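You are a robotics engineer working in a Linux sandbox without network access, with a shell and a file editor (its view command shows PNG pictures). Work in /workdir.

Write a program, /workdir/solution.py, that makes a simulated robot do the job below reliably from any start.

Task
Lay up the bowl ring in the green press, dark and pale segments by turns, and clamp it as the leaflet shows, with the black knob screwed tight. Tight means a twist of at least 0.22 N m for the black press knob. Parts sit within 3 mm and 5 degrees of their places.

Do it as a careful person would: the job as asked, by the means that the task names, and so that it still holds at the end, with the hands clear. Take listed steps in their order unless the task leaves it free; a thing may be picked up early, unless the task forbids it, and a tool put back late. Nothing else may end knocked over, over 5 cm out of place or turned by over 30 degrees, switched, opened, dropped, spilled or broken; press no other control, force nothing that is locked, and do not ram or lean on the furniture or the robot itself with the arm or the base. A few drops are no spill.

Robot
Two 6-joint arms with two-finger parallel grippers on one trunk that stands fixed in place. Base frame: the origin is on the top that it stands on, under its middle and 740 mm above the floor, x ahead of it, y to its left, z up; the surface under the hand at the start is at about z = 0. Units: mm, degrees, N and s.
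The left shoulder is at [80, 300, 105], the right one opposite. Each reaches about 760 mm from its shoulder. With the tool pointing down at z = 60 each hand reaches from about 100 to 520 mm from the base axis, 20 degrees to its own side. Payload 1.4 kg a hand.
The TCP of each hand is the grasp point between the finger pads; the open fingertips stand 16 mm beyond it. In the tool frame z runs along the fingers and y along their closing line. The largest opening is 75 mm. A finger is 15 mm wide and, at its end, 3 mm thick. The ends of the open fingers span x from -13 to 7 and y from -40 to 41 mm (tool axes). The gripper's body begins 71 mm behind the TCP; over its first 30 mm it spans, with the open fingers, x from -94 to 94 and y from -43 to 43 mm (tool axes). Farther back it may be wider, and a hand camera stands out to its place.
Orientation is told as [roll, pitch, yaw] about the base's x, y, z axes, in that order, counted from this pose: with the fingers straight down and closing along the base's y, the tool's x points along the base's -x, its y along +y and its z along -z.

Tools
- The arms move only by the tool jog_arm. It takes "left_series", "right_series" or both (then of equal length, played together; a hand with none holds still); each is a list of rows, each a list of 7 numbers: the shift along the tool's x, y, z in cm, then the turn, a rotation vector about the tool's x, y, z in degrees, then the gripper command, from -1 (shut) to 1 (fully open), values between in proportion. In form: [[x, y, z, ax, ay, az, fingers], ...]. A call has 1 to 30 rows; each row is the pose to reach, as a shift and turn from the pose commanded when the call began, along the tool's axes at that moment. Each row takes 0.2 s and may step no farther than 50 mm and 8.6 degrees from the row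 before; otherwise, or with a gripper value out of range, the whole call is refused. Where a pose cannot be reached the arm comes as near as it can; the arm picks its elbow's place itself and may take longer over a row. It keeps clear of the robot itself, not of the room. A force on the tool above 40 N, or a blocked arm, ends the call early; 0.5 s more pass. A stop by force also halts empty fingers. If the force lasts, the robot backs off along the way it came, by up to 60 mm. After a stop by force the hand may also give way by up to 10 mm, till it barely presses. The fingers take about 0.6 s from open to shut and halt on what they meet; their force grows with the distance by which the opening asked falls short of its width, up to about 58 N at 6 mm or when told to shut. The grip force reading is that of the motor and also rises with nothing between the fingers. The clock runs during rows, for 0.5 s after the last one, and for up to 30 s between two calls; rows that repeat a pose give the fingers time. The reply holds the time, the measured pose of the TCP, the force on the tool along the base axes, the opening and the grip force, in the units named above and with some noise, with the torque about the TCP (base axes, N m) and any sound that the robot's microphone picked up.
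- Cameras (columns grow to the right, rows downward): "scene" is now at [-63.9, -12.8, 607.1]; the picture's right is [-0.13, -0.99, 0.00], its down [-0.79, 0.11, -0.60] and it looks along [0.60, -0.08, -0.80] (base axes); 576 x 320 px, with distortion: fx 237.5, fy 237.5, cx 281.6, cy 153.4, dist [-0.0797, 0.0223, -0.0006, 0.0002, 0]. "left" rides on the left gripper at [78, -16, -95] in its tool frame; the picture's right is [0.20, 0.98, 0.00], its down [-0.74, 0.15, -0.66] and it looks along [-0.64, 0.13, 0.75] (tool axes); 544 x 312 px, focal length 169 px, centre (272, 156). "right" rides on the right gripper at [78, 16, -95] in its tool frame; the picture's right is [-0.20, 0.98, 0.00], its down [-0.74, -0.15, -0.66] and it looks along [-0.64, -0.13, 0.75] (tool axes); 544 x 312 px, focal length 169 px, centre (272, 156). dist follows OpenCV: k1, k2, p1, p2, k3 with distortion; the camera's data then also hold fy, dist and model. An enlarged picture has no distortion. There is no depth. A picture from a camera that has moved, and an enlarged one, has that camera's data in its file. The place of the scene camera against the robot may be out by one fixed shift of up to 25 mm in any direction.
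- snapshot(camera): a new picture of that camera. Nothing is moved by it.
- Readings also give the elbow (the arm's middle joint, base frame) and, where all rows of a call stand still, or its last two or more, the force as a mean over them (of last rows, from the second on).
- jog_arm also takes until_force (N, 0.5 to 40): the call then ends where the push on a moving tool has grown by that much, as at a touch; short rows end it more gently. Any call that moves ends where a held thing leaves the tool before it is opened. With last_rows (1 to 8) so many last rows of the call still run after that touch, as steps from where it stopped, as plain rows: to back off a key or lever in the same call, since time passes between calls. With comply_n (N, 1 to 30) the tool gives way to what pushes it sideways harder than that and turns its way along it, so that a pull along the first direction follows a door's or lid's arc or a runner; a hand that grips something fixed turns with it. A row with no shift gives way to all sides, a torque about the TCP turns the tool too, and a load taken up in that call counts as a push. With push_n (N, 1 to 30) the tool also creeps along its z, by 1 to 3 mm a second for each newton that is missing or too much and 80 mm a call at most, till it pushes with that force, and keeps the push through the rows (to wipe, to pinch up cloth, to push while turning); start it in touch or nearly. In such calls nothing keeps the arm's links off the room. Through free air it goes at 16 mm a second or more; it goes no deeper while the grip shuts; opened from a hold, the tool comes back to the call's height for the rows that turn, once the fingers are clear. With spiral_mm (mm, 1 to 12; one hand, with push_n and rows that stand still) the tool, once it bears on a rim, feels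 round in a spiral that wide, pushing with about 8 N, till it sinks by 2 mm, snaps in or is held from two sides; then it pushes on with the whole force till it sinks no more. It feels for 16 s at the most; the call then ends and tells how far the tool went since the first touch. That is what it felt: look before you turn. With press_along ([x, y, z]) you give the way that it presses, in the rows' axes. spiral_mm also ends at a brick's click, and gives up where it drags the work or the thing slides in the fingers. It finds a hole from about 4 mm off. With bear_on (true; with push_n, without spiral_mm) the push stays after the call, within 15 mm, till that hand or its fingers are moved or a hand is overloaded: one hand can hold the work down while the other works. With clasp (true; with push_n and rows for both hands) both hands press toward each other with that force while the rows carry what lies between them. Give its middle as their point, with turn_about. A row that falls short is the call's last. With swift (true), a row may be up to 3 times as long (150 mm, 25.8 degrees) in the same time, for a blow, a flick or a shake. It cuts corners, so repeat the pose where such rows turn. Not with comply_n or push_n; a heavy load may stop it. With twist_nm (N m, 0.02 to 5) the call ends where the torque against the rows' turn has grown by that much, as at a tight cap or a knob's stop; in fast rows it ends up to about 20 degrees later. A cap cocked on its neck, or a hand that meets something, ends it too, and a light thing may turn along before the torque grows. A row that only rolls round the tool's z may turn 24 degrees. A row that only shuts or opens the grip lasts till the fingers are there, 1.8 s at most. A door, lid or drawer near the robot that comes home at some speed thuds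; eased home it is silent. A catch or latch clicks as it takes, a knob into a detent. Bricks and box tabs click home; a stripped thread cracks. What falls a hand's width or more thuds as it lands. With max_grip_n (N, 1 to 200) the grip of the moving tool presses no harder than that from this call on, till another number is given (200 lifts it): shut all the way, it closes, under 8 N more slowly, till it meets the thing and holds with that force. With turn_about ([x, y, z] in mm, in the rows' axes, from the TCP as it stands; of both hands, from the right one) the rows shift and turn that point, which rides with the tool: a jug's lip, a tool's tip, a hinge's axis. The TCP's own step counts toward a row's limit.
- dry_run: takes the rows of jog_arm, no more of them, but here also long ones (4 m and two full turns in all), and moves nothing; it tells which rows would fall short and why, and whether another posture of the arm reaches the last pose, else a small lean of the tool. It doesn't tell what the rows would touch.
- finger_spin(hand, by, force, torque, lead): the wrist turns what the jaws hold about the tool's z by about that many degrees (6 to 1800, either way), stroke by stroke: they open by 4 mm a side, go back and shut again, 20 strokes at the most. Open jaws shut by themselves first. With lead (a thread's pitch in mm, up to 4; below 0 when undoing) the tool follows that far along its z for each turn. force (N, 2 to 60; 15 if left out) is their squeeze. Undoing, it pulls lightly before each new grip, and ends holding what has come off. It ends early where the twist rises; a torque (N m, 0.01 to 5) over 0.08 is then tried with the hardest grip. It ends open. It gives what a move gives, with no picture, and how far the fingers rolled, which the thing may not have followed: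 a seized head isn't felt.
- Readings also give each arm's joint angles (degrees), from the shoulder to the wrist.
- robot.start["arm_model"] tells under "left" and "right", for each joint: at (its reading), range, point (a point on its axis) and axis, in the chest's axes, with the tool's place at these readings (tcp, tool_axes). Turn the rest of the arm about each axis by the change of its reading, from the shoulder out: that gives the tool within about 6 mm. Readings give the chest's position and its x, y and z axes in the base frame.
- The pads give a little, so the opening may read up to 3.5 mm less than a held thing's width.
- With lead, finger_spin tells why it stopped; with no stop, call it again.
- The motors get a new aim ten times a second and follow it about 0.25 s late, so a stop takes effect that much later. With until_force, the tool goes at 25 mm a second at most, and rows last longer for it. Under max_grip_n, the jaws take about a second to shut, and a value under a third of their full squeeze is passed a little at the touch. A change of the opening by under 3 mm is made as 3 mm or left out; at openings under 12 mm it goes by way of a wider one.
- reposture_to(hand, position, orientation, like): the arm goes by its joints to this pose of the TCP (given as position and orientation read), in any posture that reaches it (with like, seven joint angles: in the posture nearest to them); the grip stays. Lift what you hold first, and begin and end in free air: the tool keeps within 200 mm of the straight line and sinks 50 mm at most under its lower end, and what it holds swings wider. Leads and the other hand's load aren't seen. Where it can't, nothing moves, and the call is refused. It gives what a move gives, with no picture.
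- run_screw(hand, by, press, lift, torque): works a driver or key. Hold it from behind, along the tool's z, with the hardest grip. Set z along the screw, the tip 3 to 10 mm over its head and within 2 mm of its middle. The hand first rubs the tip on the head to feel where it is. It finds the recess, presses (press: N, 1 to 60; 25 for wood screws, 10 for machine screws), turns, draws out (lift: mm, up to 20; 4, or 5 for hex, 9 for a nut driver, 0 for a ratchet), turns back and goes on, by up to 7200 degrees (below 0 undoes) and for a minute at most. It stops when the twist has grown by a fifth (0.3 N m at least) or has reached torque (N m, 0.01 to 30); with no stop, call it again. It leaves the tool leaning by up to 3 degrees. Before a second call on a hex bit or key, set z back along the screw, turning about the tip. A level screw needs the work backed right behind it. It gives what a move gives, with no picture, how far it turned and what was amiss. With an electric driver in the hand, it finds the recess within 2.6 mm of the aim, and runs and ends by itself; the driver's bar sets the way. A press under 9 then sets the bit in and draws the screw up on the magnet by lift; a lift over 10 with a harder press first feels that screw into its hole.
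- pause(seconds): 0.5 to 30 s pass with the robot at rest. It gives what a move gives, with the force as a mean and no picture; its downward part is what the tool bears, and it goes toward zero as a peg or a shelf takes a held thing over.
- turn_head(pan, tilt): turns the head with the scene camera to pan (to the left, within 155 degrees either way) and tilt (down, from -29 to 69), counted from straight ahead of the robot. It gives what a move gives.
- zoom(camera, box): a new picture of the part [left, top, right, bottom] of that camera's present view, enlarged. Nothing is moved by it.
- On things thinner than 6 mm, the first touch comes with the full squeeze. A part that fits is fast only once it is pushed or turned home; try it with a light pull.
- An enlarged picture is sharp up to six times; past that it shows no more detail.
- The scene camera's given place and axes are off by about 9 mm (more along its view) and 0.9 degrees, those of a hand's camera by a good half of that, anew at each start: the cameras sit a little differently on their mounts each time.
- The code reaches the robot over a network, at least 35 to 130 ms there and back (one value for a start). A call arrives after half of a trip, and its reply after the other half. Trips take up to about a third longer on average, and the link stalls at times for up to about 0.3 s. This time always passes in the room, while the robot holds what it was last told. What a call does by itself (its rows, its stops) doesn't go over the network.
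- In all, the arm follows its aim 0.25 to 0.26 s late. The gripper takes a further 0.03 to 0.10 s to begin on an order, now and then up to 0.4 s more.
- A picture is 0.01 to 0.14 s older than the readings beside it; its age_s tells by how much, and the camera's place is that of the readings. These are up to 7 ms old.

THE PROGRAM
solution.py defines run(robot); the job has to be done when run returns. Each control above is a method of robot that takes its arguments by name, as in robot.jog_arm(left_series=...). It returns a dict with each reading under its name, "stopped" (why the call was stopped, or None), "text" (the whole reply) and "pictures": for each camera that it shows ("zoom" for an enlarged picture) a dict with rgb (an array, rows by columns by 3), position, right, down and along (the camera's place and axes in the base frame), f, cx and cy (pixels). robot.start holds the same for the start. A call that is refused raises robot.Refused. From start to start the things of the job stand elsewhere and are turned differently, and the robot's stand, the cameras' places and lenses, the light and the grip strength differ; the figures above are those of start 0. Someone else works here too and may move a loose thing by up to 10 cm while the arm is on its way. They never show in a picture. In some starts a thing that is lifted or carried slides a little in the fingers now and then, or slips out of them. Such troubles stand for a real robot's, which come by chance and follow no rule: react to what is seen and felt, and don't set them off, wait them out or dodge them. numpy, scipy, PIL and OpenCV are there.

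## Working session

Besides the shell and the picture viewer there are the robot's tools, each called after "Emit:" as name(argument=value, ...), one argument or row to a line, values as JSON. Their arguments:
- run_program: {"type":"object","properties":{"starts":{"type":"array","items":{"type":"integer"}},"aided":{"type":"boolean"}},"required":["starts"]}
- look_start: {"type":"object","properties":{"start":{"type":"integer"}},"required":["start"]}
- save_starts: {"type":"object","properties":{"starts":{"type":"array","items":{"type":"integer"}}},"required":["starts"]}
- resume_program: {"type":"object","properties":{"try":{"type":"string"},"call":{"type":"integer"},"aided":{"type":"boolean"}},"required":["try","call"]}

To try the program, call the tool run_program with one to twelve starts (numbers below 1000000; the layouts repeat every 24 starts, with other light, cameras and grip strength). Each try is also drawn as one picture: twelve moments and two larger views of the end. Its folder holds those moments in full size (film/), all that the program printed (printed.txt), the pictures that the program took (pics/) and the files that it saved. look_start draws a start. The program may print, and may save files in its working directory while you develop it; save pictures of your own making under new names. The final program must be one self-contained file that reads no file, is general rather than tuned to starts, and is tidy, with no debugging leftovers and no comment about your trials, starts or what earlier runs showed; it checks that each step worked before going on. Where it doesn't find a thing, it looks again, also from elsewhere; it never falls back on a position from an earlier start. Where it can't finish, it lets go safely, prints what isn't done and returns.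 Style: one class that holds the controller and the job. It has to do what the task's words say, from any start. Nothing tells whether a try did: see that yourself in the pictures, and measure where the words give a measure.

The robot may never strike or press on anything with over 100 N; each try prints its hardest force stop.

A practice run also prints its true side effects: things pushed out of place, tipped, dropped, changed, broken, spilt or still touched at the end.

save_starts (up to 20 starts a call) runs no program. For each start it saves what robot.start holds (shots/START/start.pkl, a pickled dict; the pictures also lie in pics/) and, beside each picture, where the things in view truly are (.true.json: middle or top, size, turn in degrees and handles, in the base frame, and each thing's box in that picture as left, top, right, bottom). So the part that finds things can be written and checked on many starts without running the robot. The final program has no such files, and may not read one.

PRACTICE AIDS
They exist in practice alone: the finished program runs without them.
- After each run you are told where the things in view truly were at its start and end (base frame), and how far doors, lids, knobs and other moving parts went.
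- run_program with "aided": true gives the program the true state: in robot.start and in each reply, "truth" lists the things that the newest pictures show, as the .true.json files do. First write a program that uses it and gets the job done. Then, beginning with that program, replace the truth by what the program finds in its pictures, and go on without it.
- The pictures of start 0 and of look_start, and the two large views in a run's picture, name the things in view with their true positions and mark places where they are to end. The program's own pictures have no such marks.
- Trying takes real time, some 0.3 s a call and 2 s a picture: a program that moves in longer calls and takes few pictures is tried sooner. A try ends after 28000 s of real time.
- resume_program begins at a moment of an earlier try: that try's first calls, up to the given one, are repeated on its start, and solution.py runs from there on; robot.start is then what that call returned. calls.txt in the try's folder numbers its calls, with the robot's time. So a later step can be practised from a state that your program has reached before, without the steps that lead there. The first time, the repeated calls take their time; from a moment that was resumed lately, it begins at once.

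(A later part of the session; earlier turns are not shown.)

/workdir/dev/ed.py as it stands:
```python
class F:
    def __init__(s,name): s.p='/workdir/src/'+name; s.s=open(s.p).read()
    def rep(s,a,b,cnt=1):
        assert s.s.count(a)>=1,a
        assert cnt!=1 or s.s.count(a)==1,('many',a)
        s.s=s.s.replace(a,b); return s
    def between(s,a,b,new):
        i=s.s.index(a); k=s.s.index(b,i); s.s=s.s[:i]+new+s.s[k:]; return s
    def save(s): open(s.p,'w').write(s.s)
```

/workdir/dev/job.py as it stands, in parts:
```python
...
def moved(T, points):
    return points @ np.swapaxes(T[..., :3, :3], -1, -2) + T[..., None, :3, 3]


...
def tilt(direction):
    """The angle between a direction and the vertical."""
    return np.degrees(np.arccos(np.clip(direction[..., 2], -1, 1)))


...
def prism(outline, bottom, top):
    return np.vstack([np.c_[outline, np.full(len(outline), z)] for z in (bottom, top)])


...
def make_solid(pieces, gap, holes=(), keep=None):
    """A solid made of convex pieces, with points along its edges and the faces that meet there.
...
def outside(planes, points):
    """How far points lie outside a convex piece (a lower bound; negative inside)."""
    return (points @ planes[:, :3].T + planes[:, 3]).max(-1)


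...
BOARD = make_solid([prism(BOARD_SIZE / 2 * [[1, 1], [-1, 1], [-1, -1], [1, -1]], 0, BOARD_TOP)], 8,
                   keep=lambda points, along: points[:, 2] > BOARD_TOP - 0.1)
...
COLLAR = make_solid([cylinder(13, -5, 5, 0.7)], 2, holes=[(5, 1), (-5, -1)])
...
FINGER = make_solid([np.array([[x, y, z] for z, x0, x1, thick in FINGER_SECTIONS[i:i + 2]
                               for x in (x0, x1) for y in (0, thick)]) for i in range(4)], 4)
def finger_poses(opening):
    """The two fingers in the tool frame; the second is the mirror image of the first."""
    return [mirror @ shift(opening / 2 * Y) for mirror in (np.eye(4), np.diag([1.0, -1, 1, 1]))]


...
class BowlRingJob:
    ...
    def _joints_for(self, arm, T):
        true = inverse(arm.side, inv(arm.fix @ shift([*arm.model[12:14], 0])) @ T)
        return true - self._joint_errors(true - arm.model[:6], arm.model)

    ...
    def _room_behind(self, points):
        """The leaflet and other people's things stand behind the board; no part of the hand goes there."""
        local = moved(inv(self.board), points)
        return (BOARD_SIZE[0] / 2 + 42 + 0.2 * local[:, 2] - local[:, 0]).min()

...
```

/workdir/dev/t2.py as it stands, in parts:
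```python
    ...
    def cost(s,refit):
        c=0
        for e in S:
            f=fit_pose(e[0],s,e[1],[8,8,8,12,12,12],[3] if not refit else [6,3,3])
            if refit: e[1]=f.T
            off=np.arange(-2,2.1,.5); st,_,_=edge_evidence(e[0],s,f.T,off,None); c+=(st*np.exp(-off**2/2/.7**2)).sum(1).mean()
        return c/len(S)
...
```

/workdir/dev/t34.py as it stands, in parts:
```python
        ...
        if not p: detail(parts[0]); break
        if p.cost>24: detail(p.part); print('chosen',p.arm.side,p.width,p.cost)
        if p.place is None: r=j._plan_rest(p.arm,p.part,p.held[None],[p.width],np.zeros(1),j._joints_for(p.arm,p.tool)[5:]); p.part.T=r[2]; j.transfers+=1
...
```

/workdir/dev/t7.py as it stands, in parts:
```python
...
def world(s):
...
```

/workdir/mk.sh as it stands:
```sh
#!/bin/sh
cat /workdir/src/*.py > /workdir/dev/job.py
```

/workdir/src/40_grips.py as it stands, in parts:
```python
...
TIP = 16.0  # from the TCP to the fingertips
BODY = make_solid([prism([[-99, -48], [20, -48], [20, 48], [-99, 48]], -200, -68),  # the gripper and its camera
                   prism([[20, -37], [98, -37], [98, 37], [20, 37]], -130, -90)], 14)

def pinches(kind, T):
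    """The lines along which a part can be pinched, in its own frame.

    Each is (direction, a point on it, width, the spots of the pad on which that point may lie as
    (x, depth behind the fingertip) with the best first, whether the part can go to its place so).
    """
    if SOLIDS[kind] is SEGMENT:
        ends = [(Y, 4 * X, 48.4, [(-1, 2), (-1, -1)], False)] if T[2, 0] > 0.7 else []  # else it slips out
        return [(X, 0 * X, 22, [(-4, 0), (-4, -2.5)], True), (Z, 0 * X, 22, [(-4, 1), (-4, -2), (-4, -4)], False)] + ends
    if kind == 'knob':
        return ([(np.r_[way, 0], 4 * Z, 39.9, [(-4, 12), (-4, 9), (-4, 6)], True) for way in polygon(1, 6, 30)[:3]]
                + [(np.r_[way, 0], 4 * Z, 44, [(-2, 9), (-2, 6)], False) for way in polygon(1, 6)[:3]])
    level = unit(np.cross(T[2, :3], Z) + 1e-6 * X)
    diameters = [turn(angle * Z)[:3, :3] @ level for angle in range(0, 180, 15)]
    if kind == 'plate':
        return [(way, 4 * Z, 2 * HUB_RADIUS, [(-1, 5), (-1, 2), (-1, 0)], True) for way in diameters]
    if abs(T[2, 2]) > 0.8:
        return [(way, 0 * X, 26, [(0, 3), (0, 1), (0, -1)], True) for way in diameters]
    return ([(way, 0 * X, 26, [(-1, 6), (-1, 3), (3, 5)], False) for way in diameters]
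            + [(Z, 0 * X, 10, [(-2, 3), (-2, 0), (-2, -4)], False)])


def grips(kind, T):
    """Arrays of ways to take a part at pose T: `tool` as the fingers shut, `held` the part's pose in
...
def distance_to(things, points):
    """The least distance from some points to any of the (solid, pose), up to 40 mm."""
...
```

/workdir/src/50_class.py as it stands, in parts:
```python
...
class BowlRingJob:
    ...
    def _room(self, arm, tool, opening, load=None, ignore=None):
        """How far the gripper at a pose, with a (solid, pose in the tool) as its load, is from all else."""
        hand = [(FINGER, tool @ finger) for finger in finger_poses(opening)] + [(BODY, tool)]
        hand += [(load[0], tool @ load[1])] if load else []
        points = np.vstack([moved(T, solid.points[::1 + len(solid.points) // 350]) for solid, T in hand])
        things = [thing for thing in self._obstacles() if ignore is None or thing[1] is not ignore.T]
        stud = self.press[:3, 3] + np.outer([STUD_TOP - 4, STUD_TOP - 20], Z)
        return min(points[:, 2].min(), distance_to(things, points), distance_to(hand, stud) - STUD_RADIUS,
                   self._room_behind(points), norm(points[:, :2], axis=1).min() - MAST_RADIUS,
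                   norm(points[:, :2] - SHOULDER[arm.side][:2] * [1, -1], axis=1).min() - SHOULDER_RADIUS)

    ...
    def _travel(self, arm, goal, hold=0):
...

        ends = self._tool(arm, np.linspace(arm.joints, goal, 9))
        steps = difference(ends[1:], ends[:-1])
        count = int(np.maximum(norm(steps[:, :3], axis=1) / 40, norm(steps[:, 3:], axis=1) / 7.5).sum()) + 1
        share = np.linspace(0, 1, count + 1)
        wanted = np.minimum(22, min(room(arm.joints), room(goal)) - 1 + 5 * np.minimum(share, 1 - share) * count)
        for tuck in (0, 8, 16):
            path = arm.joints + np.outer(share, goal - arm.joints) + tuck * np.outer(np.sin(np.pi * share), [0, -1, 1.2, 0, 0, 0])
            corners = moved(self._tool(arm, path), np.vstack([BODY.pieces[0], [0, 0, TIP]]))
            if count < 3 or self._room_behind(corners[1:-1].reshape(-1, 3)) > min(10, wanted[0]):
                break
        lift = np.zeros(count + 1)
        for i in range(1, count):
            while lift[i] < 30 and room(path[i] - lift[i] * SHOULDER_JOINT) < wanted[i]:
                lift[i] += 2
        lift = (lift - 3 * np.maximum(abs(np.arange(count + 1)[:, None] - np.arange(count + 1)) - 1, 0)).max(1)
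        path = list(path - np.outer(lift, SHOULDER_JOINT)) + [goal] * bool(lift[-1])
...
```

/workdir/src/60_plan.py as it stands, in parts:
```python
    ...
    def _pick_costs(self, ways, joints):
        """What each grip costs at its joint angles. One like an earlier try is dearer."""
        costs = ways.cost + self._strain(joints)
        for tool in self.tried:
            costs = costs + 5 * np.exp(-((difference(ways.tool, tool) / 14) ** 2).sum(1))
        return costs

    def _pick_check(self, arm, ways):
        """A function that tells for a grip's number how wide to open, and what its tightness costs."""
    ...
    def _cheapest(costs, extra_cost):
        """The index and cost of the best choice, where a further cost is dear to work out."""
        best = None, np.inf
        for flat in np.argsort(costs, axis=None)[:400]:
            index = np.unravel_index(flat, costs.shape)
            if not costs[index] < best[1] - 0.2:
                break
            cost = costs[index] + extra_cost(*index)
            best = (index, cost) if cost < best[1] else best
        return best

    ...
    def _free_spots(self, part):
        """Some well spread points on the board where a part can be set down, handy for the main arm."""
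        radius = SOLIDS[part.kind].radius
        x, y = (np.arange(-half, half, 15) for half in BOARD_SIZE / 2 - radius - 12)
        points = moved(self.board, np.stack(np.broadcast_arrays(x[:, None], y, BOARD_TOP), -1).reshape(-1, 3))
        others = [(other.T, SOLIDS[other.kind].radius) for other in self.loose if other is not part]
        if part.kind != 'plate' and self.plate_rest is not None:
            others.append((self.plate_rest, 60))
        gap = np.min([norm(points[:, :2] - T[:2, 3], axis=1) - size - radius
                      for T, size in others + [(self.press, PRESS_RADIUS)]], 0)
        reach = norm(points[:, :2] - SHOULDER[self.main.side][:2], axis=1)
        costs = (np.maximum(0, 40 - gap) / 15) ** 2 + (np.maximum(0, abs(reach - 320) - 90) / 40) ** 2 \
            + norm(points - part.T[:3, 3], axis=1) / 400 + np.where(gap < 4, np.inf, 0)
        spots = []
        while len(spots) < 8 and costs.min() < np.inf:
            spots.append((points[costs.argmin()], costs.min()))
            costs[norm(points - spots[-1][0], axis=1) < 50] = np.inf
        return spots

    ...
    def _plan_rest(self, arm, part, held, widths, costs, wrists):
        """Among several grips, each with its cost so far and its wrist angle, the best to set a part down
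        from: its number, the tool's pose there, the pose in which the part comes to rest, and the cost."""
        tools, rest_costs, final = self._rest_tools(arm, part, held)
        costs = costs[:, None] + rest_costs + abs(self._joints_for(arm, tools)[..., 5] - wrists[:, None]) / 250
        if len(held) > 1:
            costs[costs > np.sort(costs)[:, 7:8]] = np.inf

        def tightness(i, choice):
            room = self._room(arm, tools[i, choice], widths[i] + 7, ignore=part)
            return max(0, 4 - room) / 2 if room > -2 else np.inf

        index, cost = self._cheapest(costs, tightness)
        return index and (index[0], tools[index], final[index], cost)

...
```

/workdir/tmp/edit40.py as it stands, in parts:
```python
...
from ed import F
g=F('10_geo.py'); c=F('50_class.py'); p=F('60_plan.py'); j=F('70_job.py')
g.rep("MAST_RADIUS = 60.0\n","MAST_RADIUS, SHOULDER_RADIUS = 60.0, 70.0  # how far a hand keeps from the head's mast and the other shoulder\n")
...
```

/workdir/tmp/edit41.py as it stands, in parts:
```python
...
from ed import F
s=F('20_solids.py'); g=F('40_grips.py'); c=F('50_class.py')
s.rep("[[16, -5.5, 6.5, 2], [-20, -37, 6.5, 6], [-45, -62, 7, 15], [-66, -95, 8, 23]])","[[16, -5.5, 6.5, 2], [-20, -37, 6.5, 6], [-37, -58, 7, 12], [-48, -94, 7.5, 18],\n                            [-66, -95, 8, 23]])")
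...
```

```bash
cd /workdir && cat > tmp/edit42.py <<'EOF'
import sys; sys.path.insert(0,'/workdir/dev')
from ed import F
g=F('40_grips.py'); p=F('60_plan.py')
g.rep("[(-2, 3), (-2, 0), (-2, -4)], False)])","[(-2, 3), (-2, 0), (-2, -3), (-2, -6)], False)])")
p.rep('''        best = None, np.inf
        for flat in np.argsort(costs, axis=None)[:400]:
            index = np.unravel_index(flat, costs.shape)
            if not costs[index] < best[1] - 0.2:
                break
''','''        best, patience = (None, np.inf), 400
        for flat in np.argsort(costs, axis=None)[:8000]:
            index = np.unravel_index(flat, costs.shape)
            patience -= best[0] is not None
            if not (patience and costs[index] < best[1] - 0.2):
                break
''')
p.rep('''        if len(held) > 1:
            costs[costs > np.sort(costs)[:, 7:8]] = np.inf
''','')
p.rep("while len(spots) < 8 and","while len(spots) < 12 and")
for f in (g,p): f.save()
EOF
python tmp/edit42.py && ./mk.sh && cd dev && cat > t36.py <<'EOF'
import sys; args=sys.argv[1:]
src=open('t7.py').read().split('seed=int')[0]; exec(src)
seed=int(args[0]); j=world(int(args[1]))
part=[p for p in j.loose if p.kind=='collar'][0]; arm=j.arms[0]; j.loose=[part]
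print(j.board[:3,3],part.T)
w=grips(part.kind,part.T); q=j._joints_for(arm,w.tool); c=j._pick_costs(w,q); ch=j._pick_check(arm,w)
rows=[]
for i in np.flatnonzero(np.isfinite(c)):
    op=w.width[i]+10; T=w.tool[i]
    hand=[(FINGER,T@f) for f in finger_poses(op)]+[(BODY,T)]; pts=np.vstack([moved(P,s.points) for s,P in hand])
    d=outside(BOARD.hulls[0],moved(inv(j.board),pts)); r=[d.min(),distance_to([(COLLAR,part.T)],pts),j._room_behind(pts),pts[:,2].min()]
    rows.append((c[i]+8*max(0,1-min(r)),i,np.array(r),moved(inv(T),pts[d.argmin()][None])[0]))
for wd in (10,26):
  for tot,i,r,pt in sorted([x for x in rows if w.width[x[1]]==wd],key=lambda x:x[0])[:6]:
    T=w.tool[i]; print(wd,round(tot,1),round(w.cost[i],1),'rooms',r.round(1),pt.round(),'tilt',round(tilt(-T[:3,2])),'y',T[:3,1],'c',(inv(T)@part.T)[:3,3].round(),'q',q[i].round())
EOF
python t36.py 1 10; python t36.py 1 2; grep -A3 "^collar" ../runs/022_start10/out.txt
```

```text
[450. 130.   0.] [[ -0.28  -0.57   0.78 627.  ]
 [  0.9   -0.44   0.   123.  ]
 [  0.34   0.7    0.63  13.  ]
 [  0.     0.     0.     1.  ]]
10 9.3 2.9 rooms [ 0.6  1.8 30.  14.6] [-4. 12. 16.] tilt 20 y [-0.94  0.04 -0.33] c [-2.  0. 22.] q [-13.  56.  40.  60.  93. -99.]
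10 9.7 2.9 rooms [ 0.7  1.8 30.  14.7] [-3. 12. 16.] tilt 19 y [-0.95  0.02 -0.33] c [-2. -0. 22.] q [ -14.   57.   38.   62.   89. -101.]
10 10.0 3.0 rooms [ 0.4  1.8 28.  14.4] [-3. 12. 16.] tilt 21 y [-0.94  0.06 -0.33] c [-2.  0. 22.] q [-11.  56.  41.  59.  97. -96.]
10 11.7 3.0 rooms [ 0.2  1.8 23.1 14.2] [-6. 11. 16.] tilt 23 y [-0.94  0.08 -0.33] c [-2.  0. 22.] q [-10.  56.  41.  58. 100. -94.]
10 11.9 2.9 rooms [ 0.8  1.8 30.1 14.8] [ 4. 12. 16.] tilt 19 y [-0.95  0.   -0.33] c [-2.  0. 22.] q [ -15.   58.   36.   64.   86. -103.]
10 14.2 3.1 rooms [-0.1  1.8 18.1 13.9] [-6. 11. 16.] tilt 24 y [-0.94  0.1  -0.34] c [-2.  0. 22.] q [ -9.  57.  41.  58. 104. -92.]
26 2.1 2.1 rooms [1.5 5.  2.7 3.2] [  6. -18.  10.] tilt 37 y [ 0.16  0.97 -0.2 ] c [ 3.  0. 11.] q [-15.  51.  53.  36.  97. -10.]
26 2.2 2.2 rooms [ 1.1  5.  19.7  6.9] [ 6. 21.  6.] tilt 39 y [-0.  1.  0.] c [ 3.  0. 11.] q [-20.  50.  55.  34.  78. -15.]
26 2.4 2.4 rooms [1.3 5.  9.4 3.2] [  6. -18.  10.] tilt 40 y [ 0.16  0.97 -0.2 ] c [ 3.  0. 11.] q [-15.  47.  61.  28.  96. -10.]
26 2.6 2.6 rooms [ 1.1  5.  26.7  6.9] [ 7. 21.  6.] tilt 42 y [-0.  1.  0.] c [ 3. -0. 11.] q [-20.  46.  63.  26.  77. -14.]
26 2.7 2.7 rooms [ 1.1  5.  16.3  3.2] [  7. -18.  10.] tilt 43 y [ 0.16  0.97 -0.2 ] c [ 3.  0. 11.] q [-15.  44.  69.  20.  95. -11.]
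26 2.9 2.0 rooms [ 1.3  5.  12.8  6.9] [ 6. 21.  6.] tilt 35 y [-0.  1.  0.] c [ 3.  0. 11.] q [-19.  54.  45.  43.  80. -15.]
[450. 130.   0.] [[ -0.     0.     1.   633.  ]
 [ -0.02  -1.     0.    55.  ]
 [  1.    -0.02   0.    13.  ]
 [  0.     0.     0.     1.  ]]
10 12.9 3.2 rooms [ 0.   1.8 24.1 13.7] [-4. 12. 16.] tilt 26 y [-0.94 -0.1  -0.33] c [-2. -0. 22.] q [ -20.   64.   44.   52.  101. -112.]
10 13.1 3.4 rooms [-0.1  1.8 24.1 13.5] [-4. 12. 16.] tilt 29 y [-0.94 -0.12 -0.32] c [-2.  0. 22.] q [ -19.   63.   48.   48.  104. -112.]
10 14.0 3.1 rooms [ 0.1  1.8 24.2 14. ] [-3. 12. 16.] tilt 24 y [-0.94 -0.08 -0.33] c [-2. -0. 22.] q [ -21.   66.   39.   57.   97. -111.]
10 15.4 3.5 rooms [-0.4  1.8 24.  13.3] [-7. 12. 14.] tilt 31 y [-0.94 -0.14 -0.31] c [-2.  0. 22.] q [ -18.   62.   52.   45.  108. -113.]
10 15.8 5.1 rooms [-0.3  0.9 24.3  9.2] [-9. 13. 12.] tilt 30 y [-0.87  0.03 -0.5 ] c [-2.  0. 19.] q [ -28.   61.   49.   48.   76. -109.]
10 15.9 2.8 rooms [-0.1  1.8 22.6 11.2] [-9. 13. 11.] tilt 24 y [-0.94 -0.08 -0.33] c [-2.  0. 19.] q [ -21.   67.   38.   56.   97. -111.]
26 2.5 2.5 rooms [ 2.2  5.1 11.3  2.2] [ 6. 18. -2.] tilt 41 y [ 0.    0.97 -0.26] c [ 3.  0. 11.] q [-26.  61.  52.  32.  88. -26.]
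26 2.7 2.0 rooms [ 2.1  5.3 22.4  3.5] [ 7. 18.  2.] tilt 42 y [-0.  1.  0.] c [-1.  0. 10.] q [-30.  64.  46.  36.  73. -20.]
26 2.8 2.8 rooms [ 1.7  5.1 18.3  2.2] [ 7. 18. -2.] tilt 44 y [ 0.    0.97 -0.26] c [ 3.  0. 11.] q [-26.  57.  60.  24.  86. -26.]
26 2.8 2.3 rooms [ 2.2  5.  24.8  5.8] [  6. -22.   2.] tilt 42 y [-0.  1.  0.] c [-1.  0. 13.] q [-30.  63.  47.  36.  73. -20.]
26 2.9 2.9 rooms [ 2.   5.1 22.6  7. ] [ 98. -30. -90.] tilt 46 y [-0.  1.  0.] c [ 3.  0. 11.] q [-31.  60.  54.  29.  72. -19.]
26 3.6 3.6 rooms [ 1.6  5.5 16.9  1.1] [ 7. 18. -2.] tilt 43 y [ 0.12  0.98 -0.13] c [-1.  0. 10.] q [-27.  59.  57.  27.  85. -17.]
collar left [633. 128.  13.] transfer 18.6 33 431.2
  take collar 26 [-0.7  0.4 -0.2  0.1  0.1  0.2]
  load collar 0.85 143 [ 0.6 -0.5 -1.8 -0.4 -0.5  2.1]
  down [ 2.6  0.3  1.2 -0.1 -1.   0.2] 38
collar left [467. 279.  19.] direct 0.5 7 453.7
  take collar 26 [ 0.  -0.2 -0.3 -0.1  0.2  0.3]
  load collar 0.85 116 [-0.2 -0.6  0.7  0.2  0.  -0.2]
  press True [1.4 0.1 1.1 0.  0.5 0.1]
```

```bash
cd /workdir && cat > tmp/edit43.py <<'EOF'
import sys; sys.path.insert(0,'/workdir/dev')
from ed import F
g=F('40_grips.py'); c=F('50_class.py')
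g.between("BODY = make_solid","\n\ndef pinches",'''GRIPPER = prism([[-99, -48], [15, -48], [15, 48], [-99, 48]], -200, -68)
CAMERA = prism([[15, -130], [15, -112], [84, -90], [103, -108], [86, -128]], 0, 36)[:, [0, 2, 1]]  # with its stalk
BODY = {side: make_solid([GRIPPER, CAMERA * [1, way, 1]], 14) for side, way in (('left', -1), ('right', 1))}
''')
c.rep("+ [(BODY, tool)]","+ [(BODY[arm.side], tool)]")
c.rep("np.vstack([BODY.pieces[0], [0, 0, TIP]])","np.vstack([GRIPPER, [0, 0, TIP]])")
for f in (g,c): f.save()
EOF
python tmp/edit43.py && ./mk.sh && cd dev && for a in "1 2" "1 10" "2 2" "2 10" "1 11" "2 12"; do echo "== $a"; sed 's/p.cost>24/p.cost>14/' t34.py > t34b.py; python t34b.py $a | grep -v '^ *\[' | cut -c1-190; done
```

```text
== 1 2
left 21 w 22 cost 0.7 1.3 tight 0.1 rest 6.7 open 40 tilt 25 y [0.94 0.34 0.  ] c [-4. -0. 15.] q [-27.  13. 127.  62.  73.  44.] lee 3.9
left 20 w 22 cost 0.5 1.4 tight 0.0 rest 7.0 open 40 tilt 21 y [0.94 0.34 0.  ] c [-4.  0. 15.] q [-25.  10. 129.  61.  75.  47.] lee 3.2
left 147 w 22 cost 1.2 1.5 tight 0.0 rest 6.5 open 40 tilt 28 y [0.94 0.34 0.  ] c [-4. -0. 18.] q [-29.  16. 125.  64.  71.  42.] lee 4.9
left 146 w 22 cost 1.0 1.5 tight 0.0 rest 6.5 open 40 tilt 25 y [0.94 0.34 0.  ] c [-4. -0. 18.] q [-27.  13. 127.  63.  73.  44.] lee 4.2
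right 551 w 22 cost 4.2 5.2 tight 0.0 rest 7.2 open 40 tilt 46 y [-0.97 -0.22 -0.12] c [-4.  0. 18.] q [ 65.  60.  56.  26.  71. -29.] lee 21.9
right 552 w 22 cost 3.9 5.4 tight 0.0 rest 7.4 open 40 tilt 43 y [-0.97 -0.23 -0.13] c [-4.  0. 18.] q [ 66.  63.  48.  34.  73. -30.] lee 14.0
right 676 w 22 cost 4.5 5.5 tight 0.0 rest 7.2 open 40 tilt 46 y [-0.97 -0.22 -0.12] c [-4.  0. 20.] q [ 65.  59.  56.  26.  71. -29.] lee 22.5
right 677 w 22 cost 4.2 5.6 tight 0.0 rest 7.4 open 40 tilt 43 y [-0.97 -0.23 -0.13] c [-4. -0. 20.] q [ 66.  62.  49.  34.  73. -30.] lee 14.6
chosen left 22 14.553436665753825
== 1 10
left 40 w 22 cost 1.7 1.8 tight 0.0 rest 9.3 open 40 tilt 11 y [-0.95  0.27  0.17] c [-4. -0. 15.] q [ 10.  -3. 128.  62.  89. -64.] lee 5.9
left 41 w 22 cost 1.7 1.8 tight 0.0 rest 9.0 open 40 tilt 12 y [-0.95  0.28  0.17] c [-4.  0. 15.] q [ 12.  -1. 127.  63.  92. -61.] lee 6.3
left 39 w 22 cost 1.7 1.8 tight 0.0 rest 9.7 open 40 tilt 10 y [-0.95  0.25  0.17] c [-4.  0. 15.] q [  7.  -4. 128.  61.  87. -67.] lee 5.7
left 42 w 22 cost 1.8 1.8 tight 0.0 rest 8.7 open 40 tilt 14 y [-0.94  0.29  0.17] c [-4.  0. 15.] q [ 14.   1. 126.  63.  95. -58.] lee 6.6
right 2 w 22 cost 2.0 6.2 tight 0.0 rest 8.6 open 40 tilt 42 y [-0.97  0.26  0.  ] c [-4.  0. 15.] q [72. 52. 54. 28. 89. -1.] lee 15.6
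right 152 w 22 cost 3.9 6.4 tight 0.0 rest 8.6 open 40 tilt 43 y [-0.98  0.14  0.13] c [-4.  0. 18.] q [69. 53. 52. 30. 77. -4.] lee 17.7
right 127 w 22 cost 2.3 6.5 tight 0.0 rest 8.6 open 40 tilt 42 y [-0.97  0.26  0.  ] c [-4.  0. 18.] q [72. 52. 55. 28. 89. -1.] lee 15.6
right 1 w 22 cost 2.3 6.5 tight 0.0 rest 8.6 open 40 tilt 46 y [-0.97  0.26  0.  ] c [-4. -0. 15.] q [72. 49. 62. 20. 89. -1.] lee 15.6
chosen left 22 15.79634133587722
left 305 w 26 cost 3.4 5.1 tight 0.9 rest 3.4 open 44 tilt 33 y [ 0.09  0.98 -0.15] c [ 3.  0. 11.] q [-16.  56.  43.  45.  92. -13.] lee 8.8
left 8066 w 10 cost 2.9 5.9 tight 6.2 rest 3.9 open 20 tilt 20 y [-0.94  0.04 -0.33] c [-2.  0. 22.] q [-13.  56.  40.  60.  93. -99.] lee 6.0
left 8065 w 10 cost 2.9 7.1 tight 5.2 rest 4.4 open 20 tilt 19 y [-0.95  0.02 -0.33] c [-2. -0. 22.] q [ -14.   57.   38.   62.   89. -101.] lee 4.3
left 8067 w 10 cost 3.0 5.4 tight 7.4 rest 4.4 open 20 tilt 21 y [-0.94  0.06 -0.33] c [-2.  0. 22.] q [-11.  56.  41.  59.  97. -96.] lee 7.0
left 6505 w 26 cost 1.5 2.5 tight 10.9 rest 3.4 open 36 tilt 33 y [ 0.16  0.97 -0.2 ] c [-1.  0. 13.] q [-14.  54.  45.  44.  98.  -9.] lee 11.1
left 8068 w 10 cost 3.0 5.4 tight 8.8 rest 4.4 open 20 tilt 23 y [-0.94  0.08 -0.33] c [-2.  0. 22.] q [-10.  56.  41.  58. 100. -94.] lee 7.2
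left 1105 w 26 cost 7.9 13.9 tight 0.7 rest 3.4 open 44 tilt 31 y [ 0.01  1.   -0.1 ] c [ 3. -0. 11.] q [-17.  58.  37.  50.  87. -16.] lee 2.7
left 5954 w 26 cost 8.0 10.3 tight 7.1 rest 3.4 open 36 tilt 33 y [ 0.15  0.98 -0.11] c [ 3.  0. 11.] q [-16.  56.  41.  46.  92.  -9.] lee 7.4
chosen left 26 15.864001130259016
== 2 2
== 2 10
left 41 w 22 cost 1.7 1.8 tight 0.0 rest 9.0 open 40 tilt 12 y [-0.95  0.28  0.17] c [-4.  0. 15.] q [ 12.  -0. 128.  60.  89. -60.] lee 5.9
left 40 w 22 cost 1.7 1.8 tight 0.0 rest 9.3 open 40 tilt 11 y [-0.95  0.27  0.17] c [-4. -0. 15.] q [ 10.  -2. 129.  60.  86. -63.] lee 5.6
left 42 w 22 cost 1.8 1.8 tight 0.0 rest 8.7 open 40 tilt 14 y [-0.94  0.29  0.17] c [-4.  0. 15.] q [ 14.   2. 127.  61.  91. -57.] lee 6.3
left 39 w 22 cost 1.7 1.9 tight 0.0 rest 9.7 open 40 tilt 10 y [-0.95  0.25  0.17] c [-4.  0. 15.] q [  7.  -4. 129.  59.  83. -66.] lee 5.3
right 2 w 22 cost 2.0 6.2 tight 0.0 rest 8.6 open 40 tilt 42 y [-0.97  0.26  0.  ] c [-4.  0. 15.] q [72. 53. 55. 26. 85.  0.] lee 15.5
right 152 w 22 cost 3.9 6.4 tight 0.0 rest 8.6 open 40 tilt 43 y [-0.98  0.14  0.13] c [-4.  0. 18.] q [69. 54. 53. 28. 73. -2.] lee 18.5
right 127 w 22 cost 2.3 6.5 tight 0.0 rest 8.6 open 40 tilt 42 y [-0.97  0.26  0.  ] c [-4.  0. 18.] q [72. 52. 55. 26. 85.  0.] lee 15.5
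right 1 w 22 cost 2.3 6.6 tight 0.0 rest 8.6 open 40 tilt 46 y [-0.97  0.26  0.  ] c [-4. -0. 15.] q [72. 49. 63. 18. 85.  0.] lee 15.6
chosen left 22 15.997594933957815
left 305 w 26 cost 3.4 4.8 tight 0.9 rest 3.4 open 44 tilt 33 y [ 0.09  0.98 -0.15] c [ 3.  0. 11.] q [-16.  56.  44.  43.  89. -11.] lee 9.7
left 8066 w 10 cost 2.9 5.4 tight 6.2 rest 3.9 open 20 tilt 20 y [-0.94  0.04 -0.33] c [-2.  0. 22.] q [-13.  57.  41.  58.  89. -97.] lee 6.9
left 8065 w 10 cost 2.9 6.4 tight 5.2 rest 4.4 open 20 tilt 19 y [-0.95  0.02 -0.33] c [-2. -0. 22.] q [ -14.   57.   39.   60.   86. -100.] lee 5.2
left 8067 w 10 cost 3.0 5.1 tight 7.4 rest 4.4 open 20 tilt 21 y [-0.94  0.06 -0.33] c [-2.  0. 22.] q [-11.  57.  42.  57.  93. -95.] lee 7.8
left 6505 w 26 cost 1.5 2.3 tight 10.9 rest 3.4 open 36 tilt 33 y [ 0.16  0.97 -0.2 ] c [-1.  0. 13.] q [-14.  55.  46.  42.  94.  -8.] lee 12.0
left 8064 w 10 cost 2.9 8.9 tight 4.5 rest 4.0 open 20 tilt 19 y [-0.95  0.   -0.33] c [-2.  0. 22.] q [ -15.   58.   37.   62.   82. -102.] lee 2.6
left 1105 w 26 cost 7.9 12.9 tight 0.7 rest 3.4 open 44 tilt 31 y [ 0.01  1.   -0.1 ] c [ 3. -0. 11.] q [-17.  59.  38.  48.  83. -15.] lee 3.6
left 5954 w 26 cost 8.0 10.0 tight 7.1 rest 3.4 open 36 tilt 33 y [ 0.15  0.98 -0.11] c [ 3.  0. 11.] q [-16.  57.  42.  44.  88.  -8.] lee 8.2
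chosen left 26 15.553470881130085
== 1 11
left 18 w 22 cost 0.2 0.8 tight 0.0 rest 10.6 open 40 tilt 14 y [0.59 0.81 0.  ] c [-4.  0. 15.] q [-63.  46.  62.  80.  93. -24.] lee 6.4
left 17 w 22 cost 0.1 0.8 tight 0.0 rest 12.4 open 40 tilt 11 y [0.59 0.81 0.  ] c [-4. -0. 15.] q [-64.  42.  67.  75.  92. -25.] lee 11.2
left 16 w 22 cost 0.1 0.9 tight 0.0 rest 12.7 open 40 tilt 7 y [0.59 0.81 0.  ] c [-4. -0. 15.] q [-64.  39.  72.  71.  90. -26.] lee 15.9
left 15 w 22 cost 0.0 1.0 tight 0.0 rest 13.2 open 40 tilt 4 y [0.59 0.81 0.  ] c [-4. -0. 15.] q [-65.  35.  77.  66.  89. -27.] lee 20.4
right 14 w 22 cost 0.0 0.0 tight 0.0 rest 12.9 open 40 tilt 0 y [0.59 0.81 0.  ] c [-4. -0. 15.] q [ 53.   4. 120.  51.  87.  91.] lee 19.9
right 13 w 22 cost 0.0 0.0 tight 0.0 rest 9.9 open 40 tilt 4 y [0.59 0.81 0.  ] c [-4. -0. 15.] q [ 55.   4. 119.  52.  91.  93.] lee 20.1
right 15 w 22 cost 0.0 0.0 tight 0.0 rest 12.2 open 40 tilt 4 y [0.59 0.81 0.  ] c [-4. -0. 15.] q [ 51.   5. 120.  51.  84.  89.] lee 19.8
right 12 w 22 cost 0.1 0.1 tight 0.0 rest 11.4 open 40 tilt 7 y [0.59 0.81 0.  ] c [-4.  0. 15.] q [ 57.   4. 119.  53.  94.  96.] lee 20.3
chosen right 22 15.994851825072718
left 879 w 48.4 cost 1.7 10.7 tight 20.9 rest 3.0 open 66.4 tilt 35 y [0.93 0.36 0.  ] c [ 1.  0. 20.] q [-77.  56.  43.  42.  82.  -4.] lee 8.9
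right 143 w 22.0 cost 0.5 2.8 tight 0.0 rest 7.7 open 40.0 tilt 14 y [-0.36  0.93  0.  ] c [-4.  0. 18.] q [ 10.  -2. 130.  61.  90.  -8.] lee 0.9
right 268 w 22.0 cost 0.8 2.9 tight 0.0 rest 7.2 open 40.0 tilt 14 y [-0.36  0.93  0.  ] c [-4.  0. 20.] q [ 10.  -2. 129.  62.  90.  -8.] lee 1.2
right 168 w 22.0 cost 2.2 3.6 tight 0.0 rest 7.7 open 40.0 tilt 17 y [-0.31  0.93  0.17] c [-4.  0. 18.] q [  2.   1. 128.  63.  82. -16.] lee 2.3
right 18 w 22.0 cost 0.2 2.8 tight 0.8 rest 8.3 open 40.0 tilt 14 y [-0.36  0.93  0.  ] c [-4.  0. 15.] q [ 10.  -1. 130.  60.  90.  -8.] lee 0.6
right 897 w 48.4 cost 1.2 inf tight 5.4 rest 3.5 open 66.4 tilt 28 y [0.93 0.36 0.  ] c [-3. -0. 21.] q [-29.   2. 133.  62.  70.  39.] lee -2.8
right 898 w 48.4 cost 1.4 inf tight 8.7 rest 3.3 open 66.4 tilt 32 y [0.93 0.36 0.  ] c [-3. -0. 20.] q [-30.   6. 132.  64.  68.  36.] lee -1.9
right 899 w 48.4 cost 1.7 inf tight 11.9 rest 2.9 open 66.4 tilt 35 y [0.93 0.36 0.  ] c [-3.  0. 20.] q [-32.   9. 130.  65.  67.  34.] lee -0.9
chosen right 22.0 16.638430191992768
== 2 12
left 18 w 22 cost 0.2 0.3 tight 0.0 rest 10.1 open 40 tilt 14 y [0.36 0.93 0.  ] c [-4. -0. 15.] q [-60.  22. 110.  69.  99. -39.] lee 18.0
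left 17 w 22 cost 0.1 0.4 tight 0.0 rest 9.9 open 40 tilt 11 y [0.36 0.93 0.  ] c [-4.  0. 15.] q [-61.  19. 113.  66.  97. -41.] lee 16.3
left 19 w 22 cost 0.3 0.4 tight 0.0 rest 9.0 open 40 tilt 18 y [0.36 0.93 0.  ] c [-4. -0. 15.] q [-59.  25. 108.  71. 101. -38.] lee 15.3
left 20 w 22 cost 0.5 0.5 tight 0.0 rest 8.1 open 40 tilt 21 y [0.36 0.93 0.  ] c [-4. -0. 15.] q [-58.  28. 105.  74. 103. -36.] lee 12.5
right 19 w 22 cost 0.3 0.4 tight 0.0 rest 7.7 open 40 tilt 18 y [0.36 0.93 0.  ] c [-4. -0. 15.] q [ 59.  27. 104.  61.  73.  79.] lee 25.2
right 18 w 22 cost 0.2 0.4 tight 0.0 rest 8.0 open 40 tilt 14 y [0.36 0.93 0.  ] c [-4. -0. 15.] q [ 61.  26. 104.  61.  77.  81.] lee 25.3
right 20 w 22 cost 0.5 0.5 tight 0.0 rest 7.5 open 40 tilt 21 y [0.36 0.93 0.  ] c [-4. -0. 15.] q [ 58.  28. 104.  62.  70.  77.] lee 25.0
right 17 w 22 cost 0.1 0.6 tight 0.0 rest 8.3 open 40 tilt 11 y [0.36 0.93 0.  ] c [-4.  0. 15.] q [ 63.  25. 104.  61.  80.  83.] lee 25.2
chosen right 22 14.081869304114667
right 42 w 22 cost 1.8 1.9 tight 0.0 rest 9.1 open 40 tilt 14 y [-0.21  0.96  0.17] c [-4. -0. 15.] q [-50.   9. 126.  68.  95. -64.] lee 5.6
right 41 w 22 cost 1.7 1.9 tight 0.0 rest 9.8 open 40 tilt 12 y [-0.22  0.96  0.17] c [-4.  0. 15.] q [-52.   8. 127.  67.  93. -66.] lee 5.2
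right 43 w 22 cost 1.9 2.0 tight 0.0 rest 8.7 open 40 tilt 17 y [-0.2   0.97  0.17] c [-4. -0. 15.] q [-48.  11. 125.  69.  98. -61.] lee 6.0
right 40 w 22 cost 1.7 2.0 tight 0.0 rest 10.1 open 40 tilt 11 y [-0.23  0.96  0.17] c [-4.  0. 15.] q [-54.   6. 128.  66.  90. -69.] lee 4.9
chosen right 22 16.421795400052837
```

```bash
cd /workdir/dev && (OMP_NUM_THREADS=1 python t7.py 1 > ../tmp/a.txt & OMP_NUM_THREADS=1 python t7.py 2 > ../tmp/b.txt; wait);  (OMP_NUM_THREADS=1 python t7.py 3 > ../tmp/c.txt & OMP_NUM_THREADS=1 python t7.py 4 > ../tmp/d.txt; wait); cat ../tmp/b.txt; grep -h '[!?]' ../tmp/[abcd].txt; cat cfg.json
```

```text
0 d d d L18>18 d p p p p p11 p7 c k 1s
1 d d d d21 p p p p11 p21(9) p c k 1s
2 d d d18 d7 L18>63 d p p21 p26 p21 L18>17 p p35 L46>27 c R0>0 k 5s
3 d d d d12 d29(9) p p p p p10 p c25 k 1s
4 d d d d L18>18 d p p p p11 p14 p c18 k 1s
5 d d11 d11 L21>42 d L32>28 d p p p p7 R28>35 p p35 c39(5) R0>0 k 4s
6 d d d d d14 p p p26 L14>63 p L25>63 p p32 c7 R0>0 k 4s
7 d d d11 d10 d30(4) p p p p R28>22 p p c25 k 2s
8 d d d11 d11 L11>63 d p p p L25>21 p L28>35 p p35 c R25>22 k 4s
9 d d d10 d18 d32 p p p18 R46>27 p p c k 1s
10 d d d d11 L21>63 d p p p p p28 p35 L33>39 c R35>31 k 6s
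11 d d d d28 R14>63 d p p p p18 R14>63 p p c21 k 2s
12 d d21 d13 R25>63 d p p7 p14 p14(9) R32>63 p14 p7 c k 5s
13 d d8 d39(5) R18>63 d R7>63 d p p p p p7 p c11 k 4s
14 d d d11 d11 d16 p p p p p(5) p35 c7 R0>0 k 2s
15 d d d11 d11 L14>63 d p p p R15>12 p L28>35 p p35 c32(4) R0>0 k 4s
16 d d d20 d28 L28>35 d p p p p20 R32>6 p p35 c25 k12 2s
17 d d d d d p p p11 p33(6) L32>32 p p35 c18 R0>0 k 2s
18 d d7 d7 d L4>4 d p p p p28 L18>46 p p35 c28 k12(4) 2s
19 d d d7 d30(7) R21>42 d p p p p p21 p c18 k 1s
20 d d d d7 d28 p p p10 R15>25 p R28>35 p p c18 k 3s
21 d d7 d L4>19 d p p p p11 R11>11 p p7 c28 k 2s
22 d d7 d25 d10(4) p p p7 p R0>0 p p32 c21 R7>8 k 2s
23 d d d11 d L9>25 d7 p p p p17 R20>13 p7 p35 c18 R0>0 k7 3s
11 d d d d28 R14>63 d p p p p14 L35>31? p p7 c18 k 2s
{}
```

```bash
cd /workdir && ls && wc -l src/*.py dev/job.py && cat solution.py
```

```text
dev
mk.sh
mont.py
pics
runs
shots
solution.py
src
start0
tmp
tools_view.py
   144 src/10_geo.py
   125 src/20_solids.py
   276 src/30_vision.py
    80 src/40_grips.py
   526 src/50_class.py
   184 src/60_plan.py
   432 src/70_job.py
  1767 dev/job.py
  3534 total
import sys; sys.path.insert(0,'/workdir/dev')
from harness import *
import job,os,json
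def run(robot):
    R=Rec(robot); keep_code(); cfg=json.load(open('/workdir/dev/cfg.json')); sys.stdout=open('out.txt','w',buffering=1)
    try:
        if cfg.get('state'):
            j=job.BowlRingJob.__new__(job.BowlRingJob); j.__dict__.update(pickle.load(open(cfg['state'],'rb'))); j.robot=R
            base=int(cfg['state'].split('_')[-1][:-4]); json.dump(cfg,open('cfg.json','w'))
        else: j=job.BowlRingJob(R); base=0
        def mark(label):
            d={k:v for k,v in vars(j).items() if k not in('robot','mark')}; pickle.dump(d,open(f'state_{label}_{base+len(R.log)-1}.pkl','wb'))
        j.mark=mark
        try:
            if cfg.get('code'): exec(open(cfg['code']).read(),dict(vars(job),j=j,R=R))
            elif cfg.get("state"): j.do()
            else: j.do()
        except RuntimeError as e: print('END',e)
        except BaseException: print(traceback.format_exc()); raise
    finally: R.save(); sys.stdout=sys.__stdout__
```

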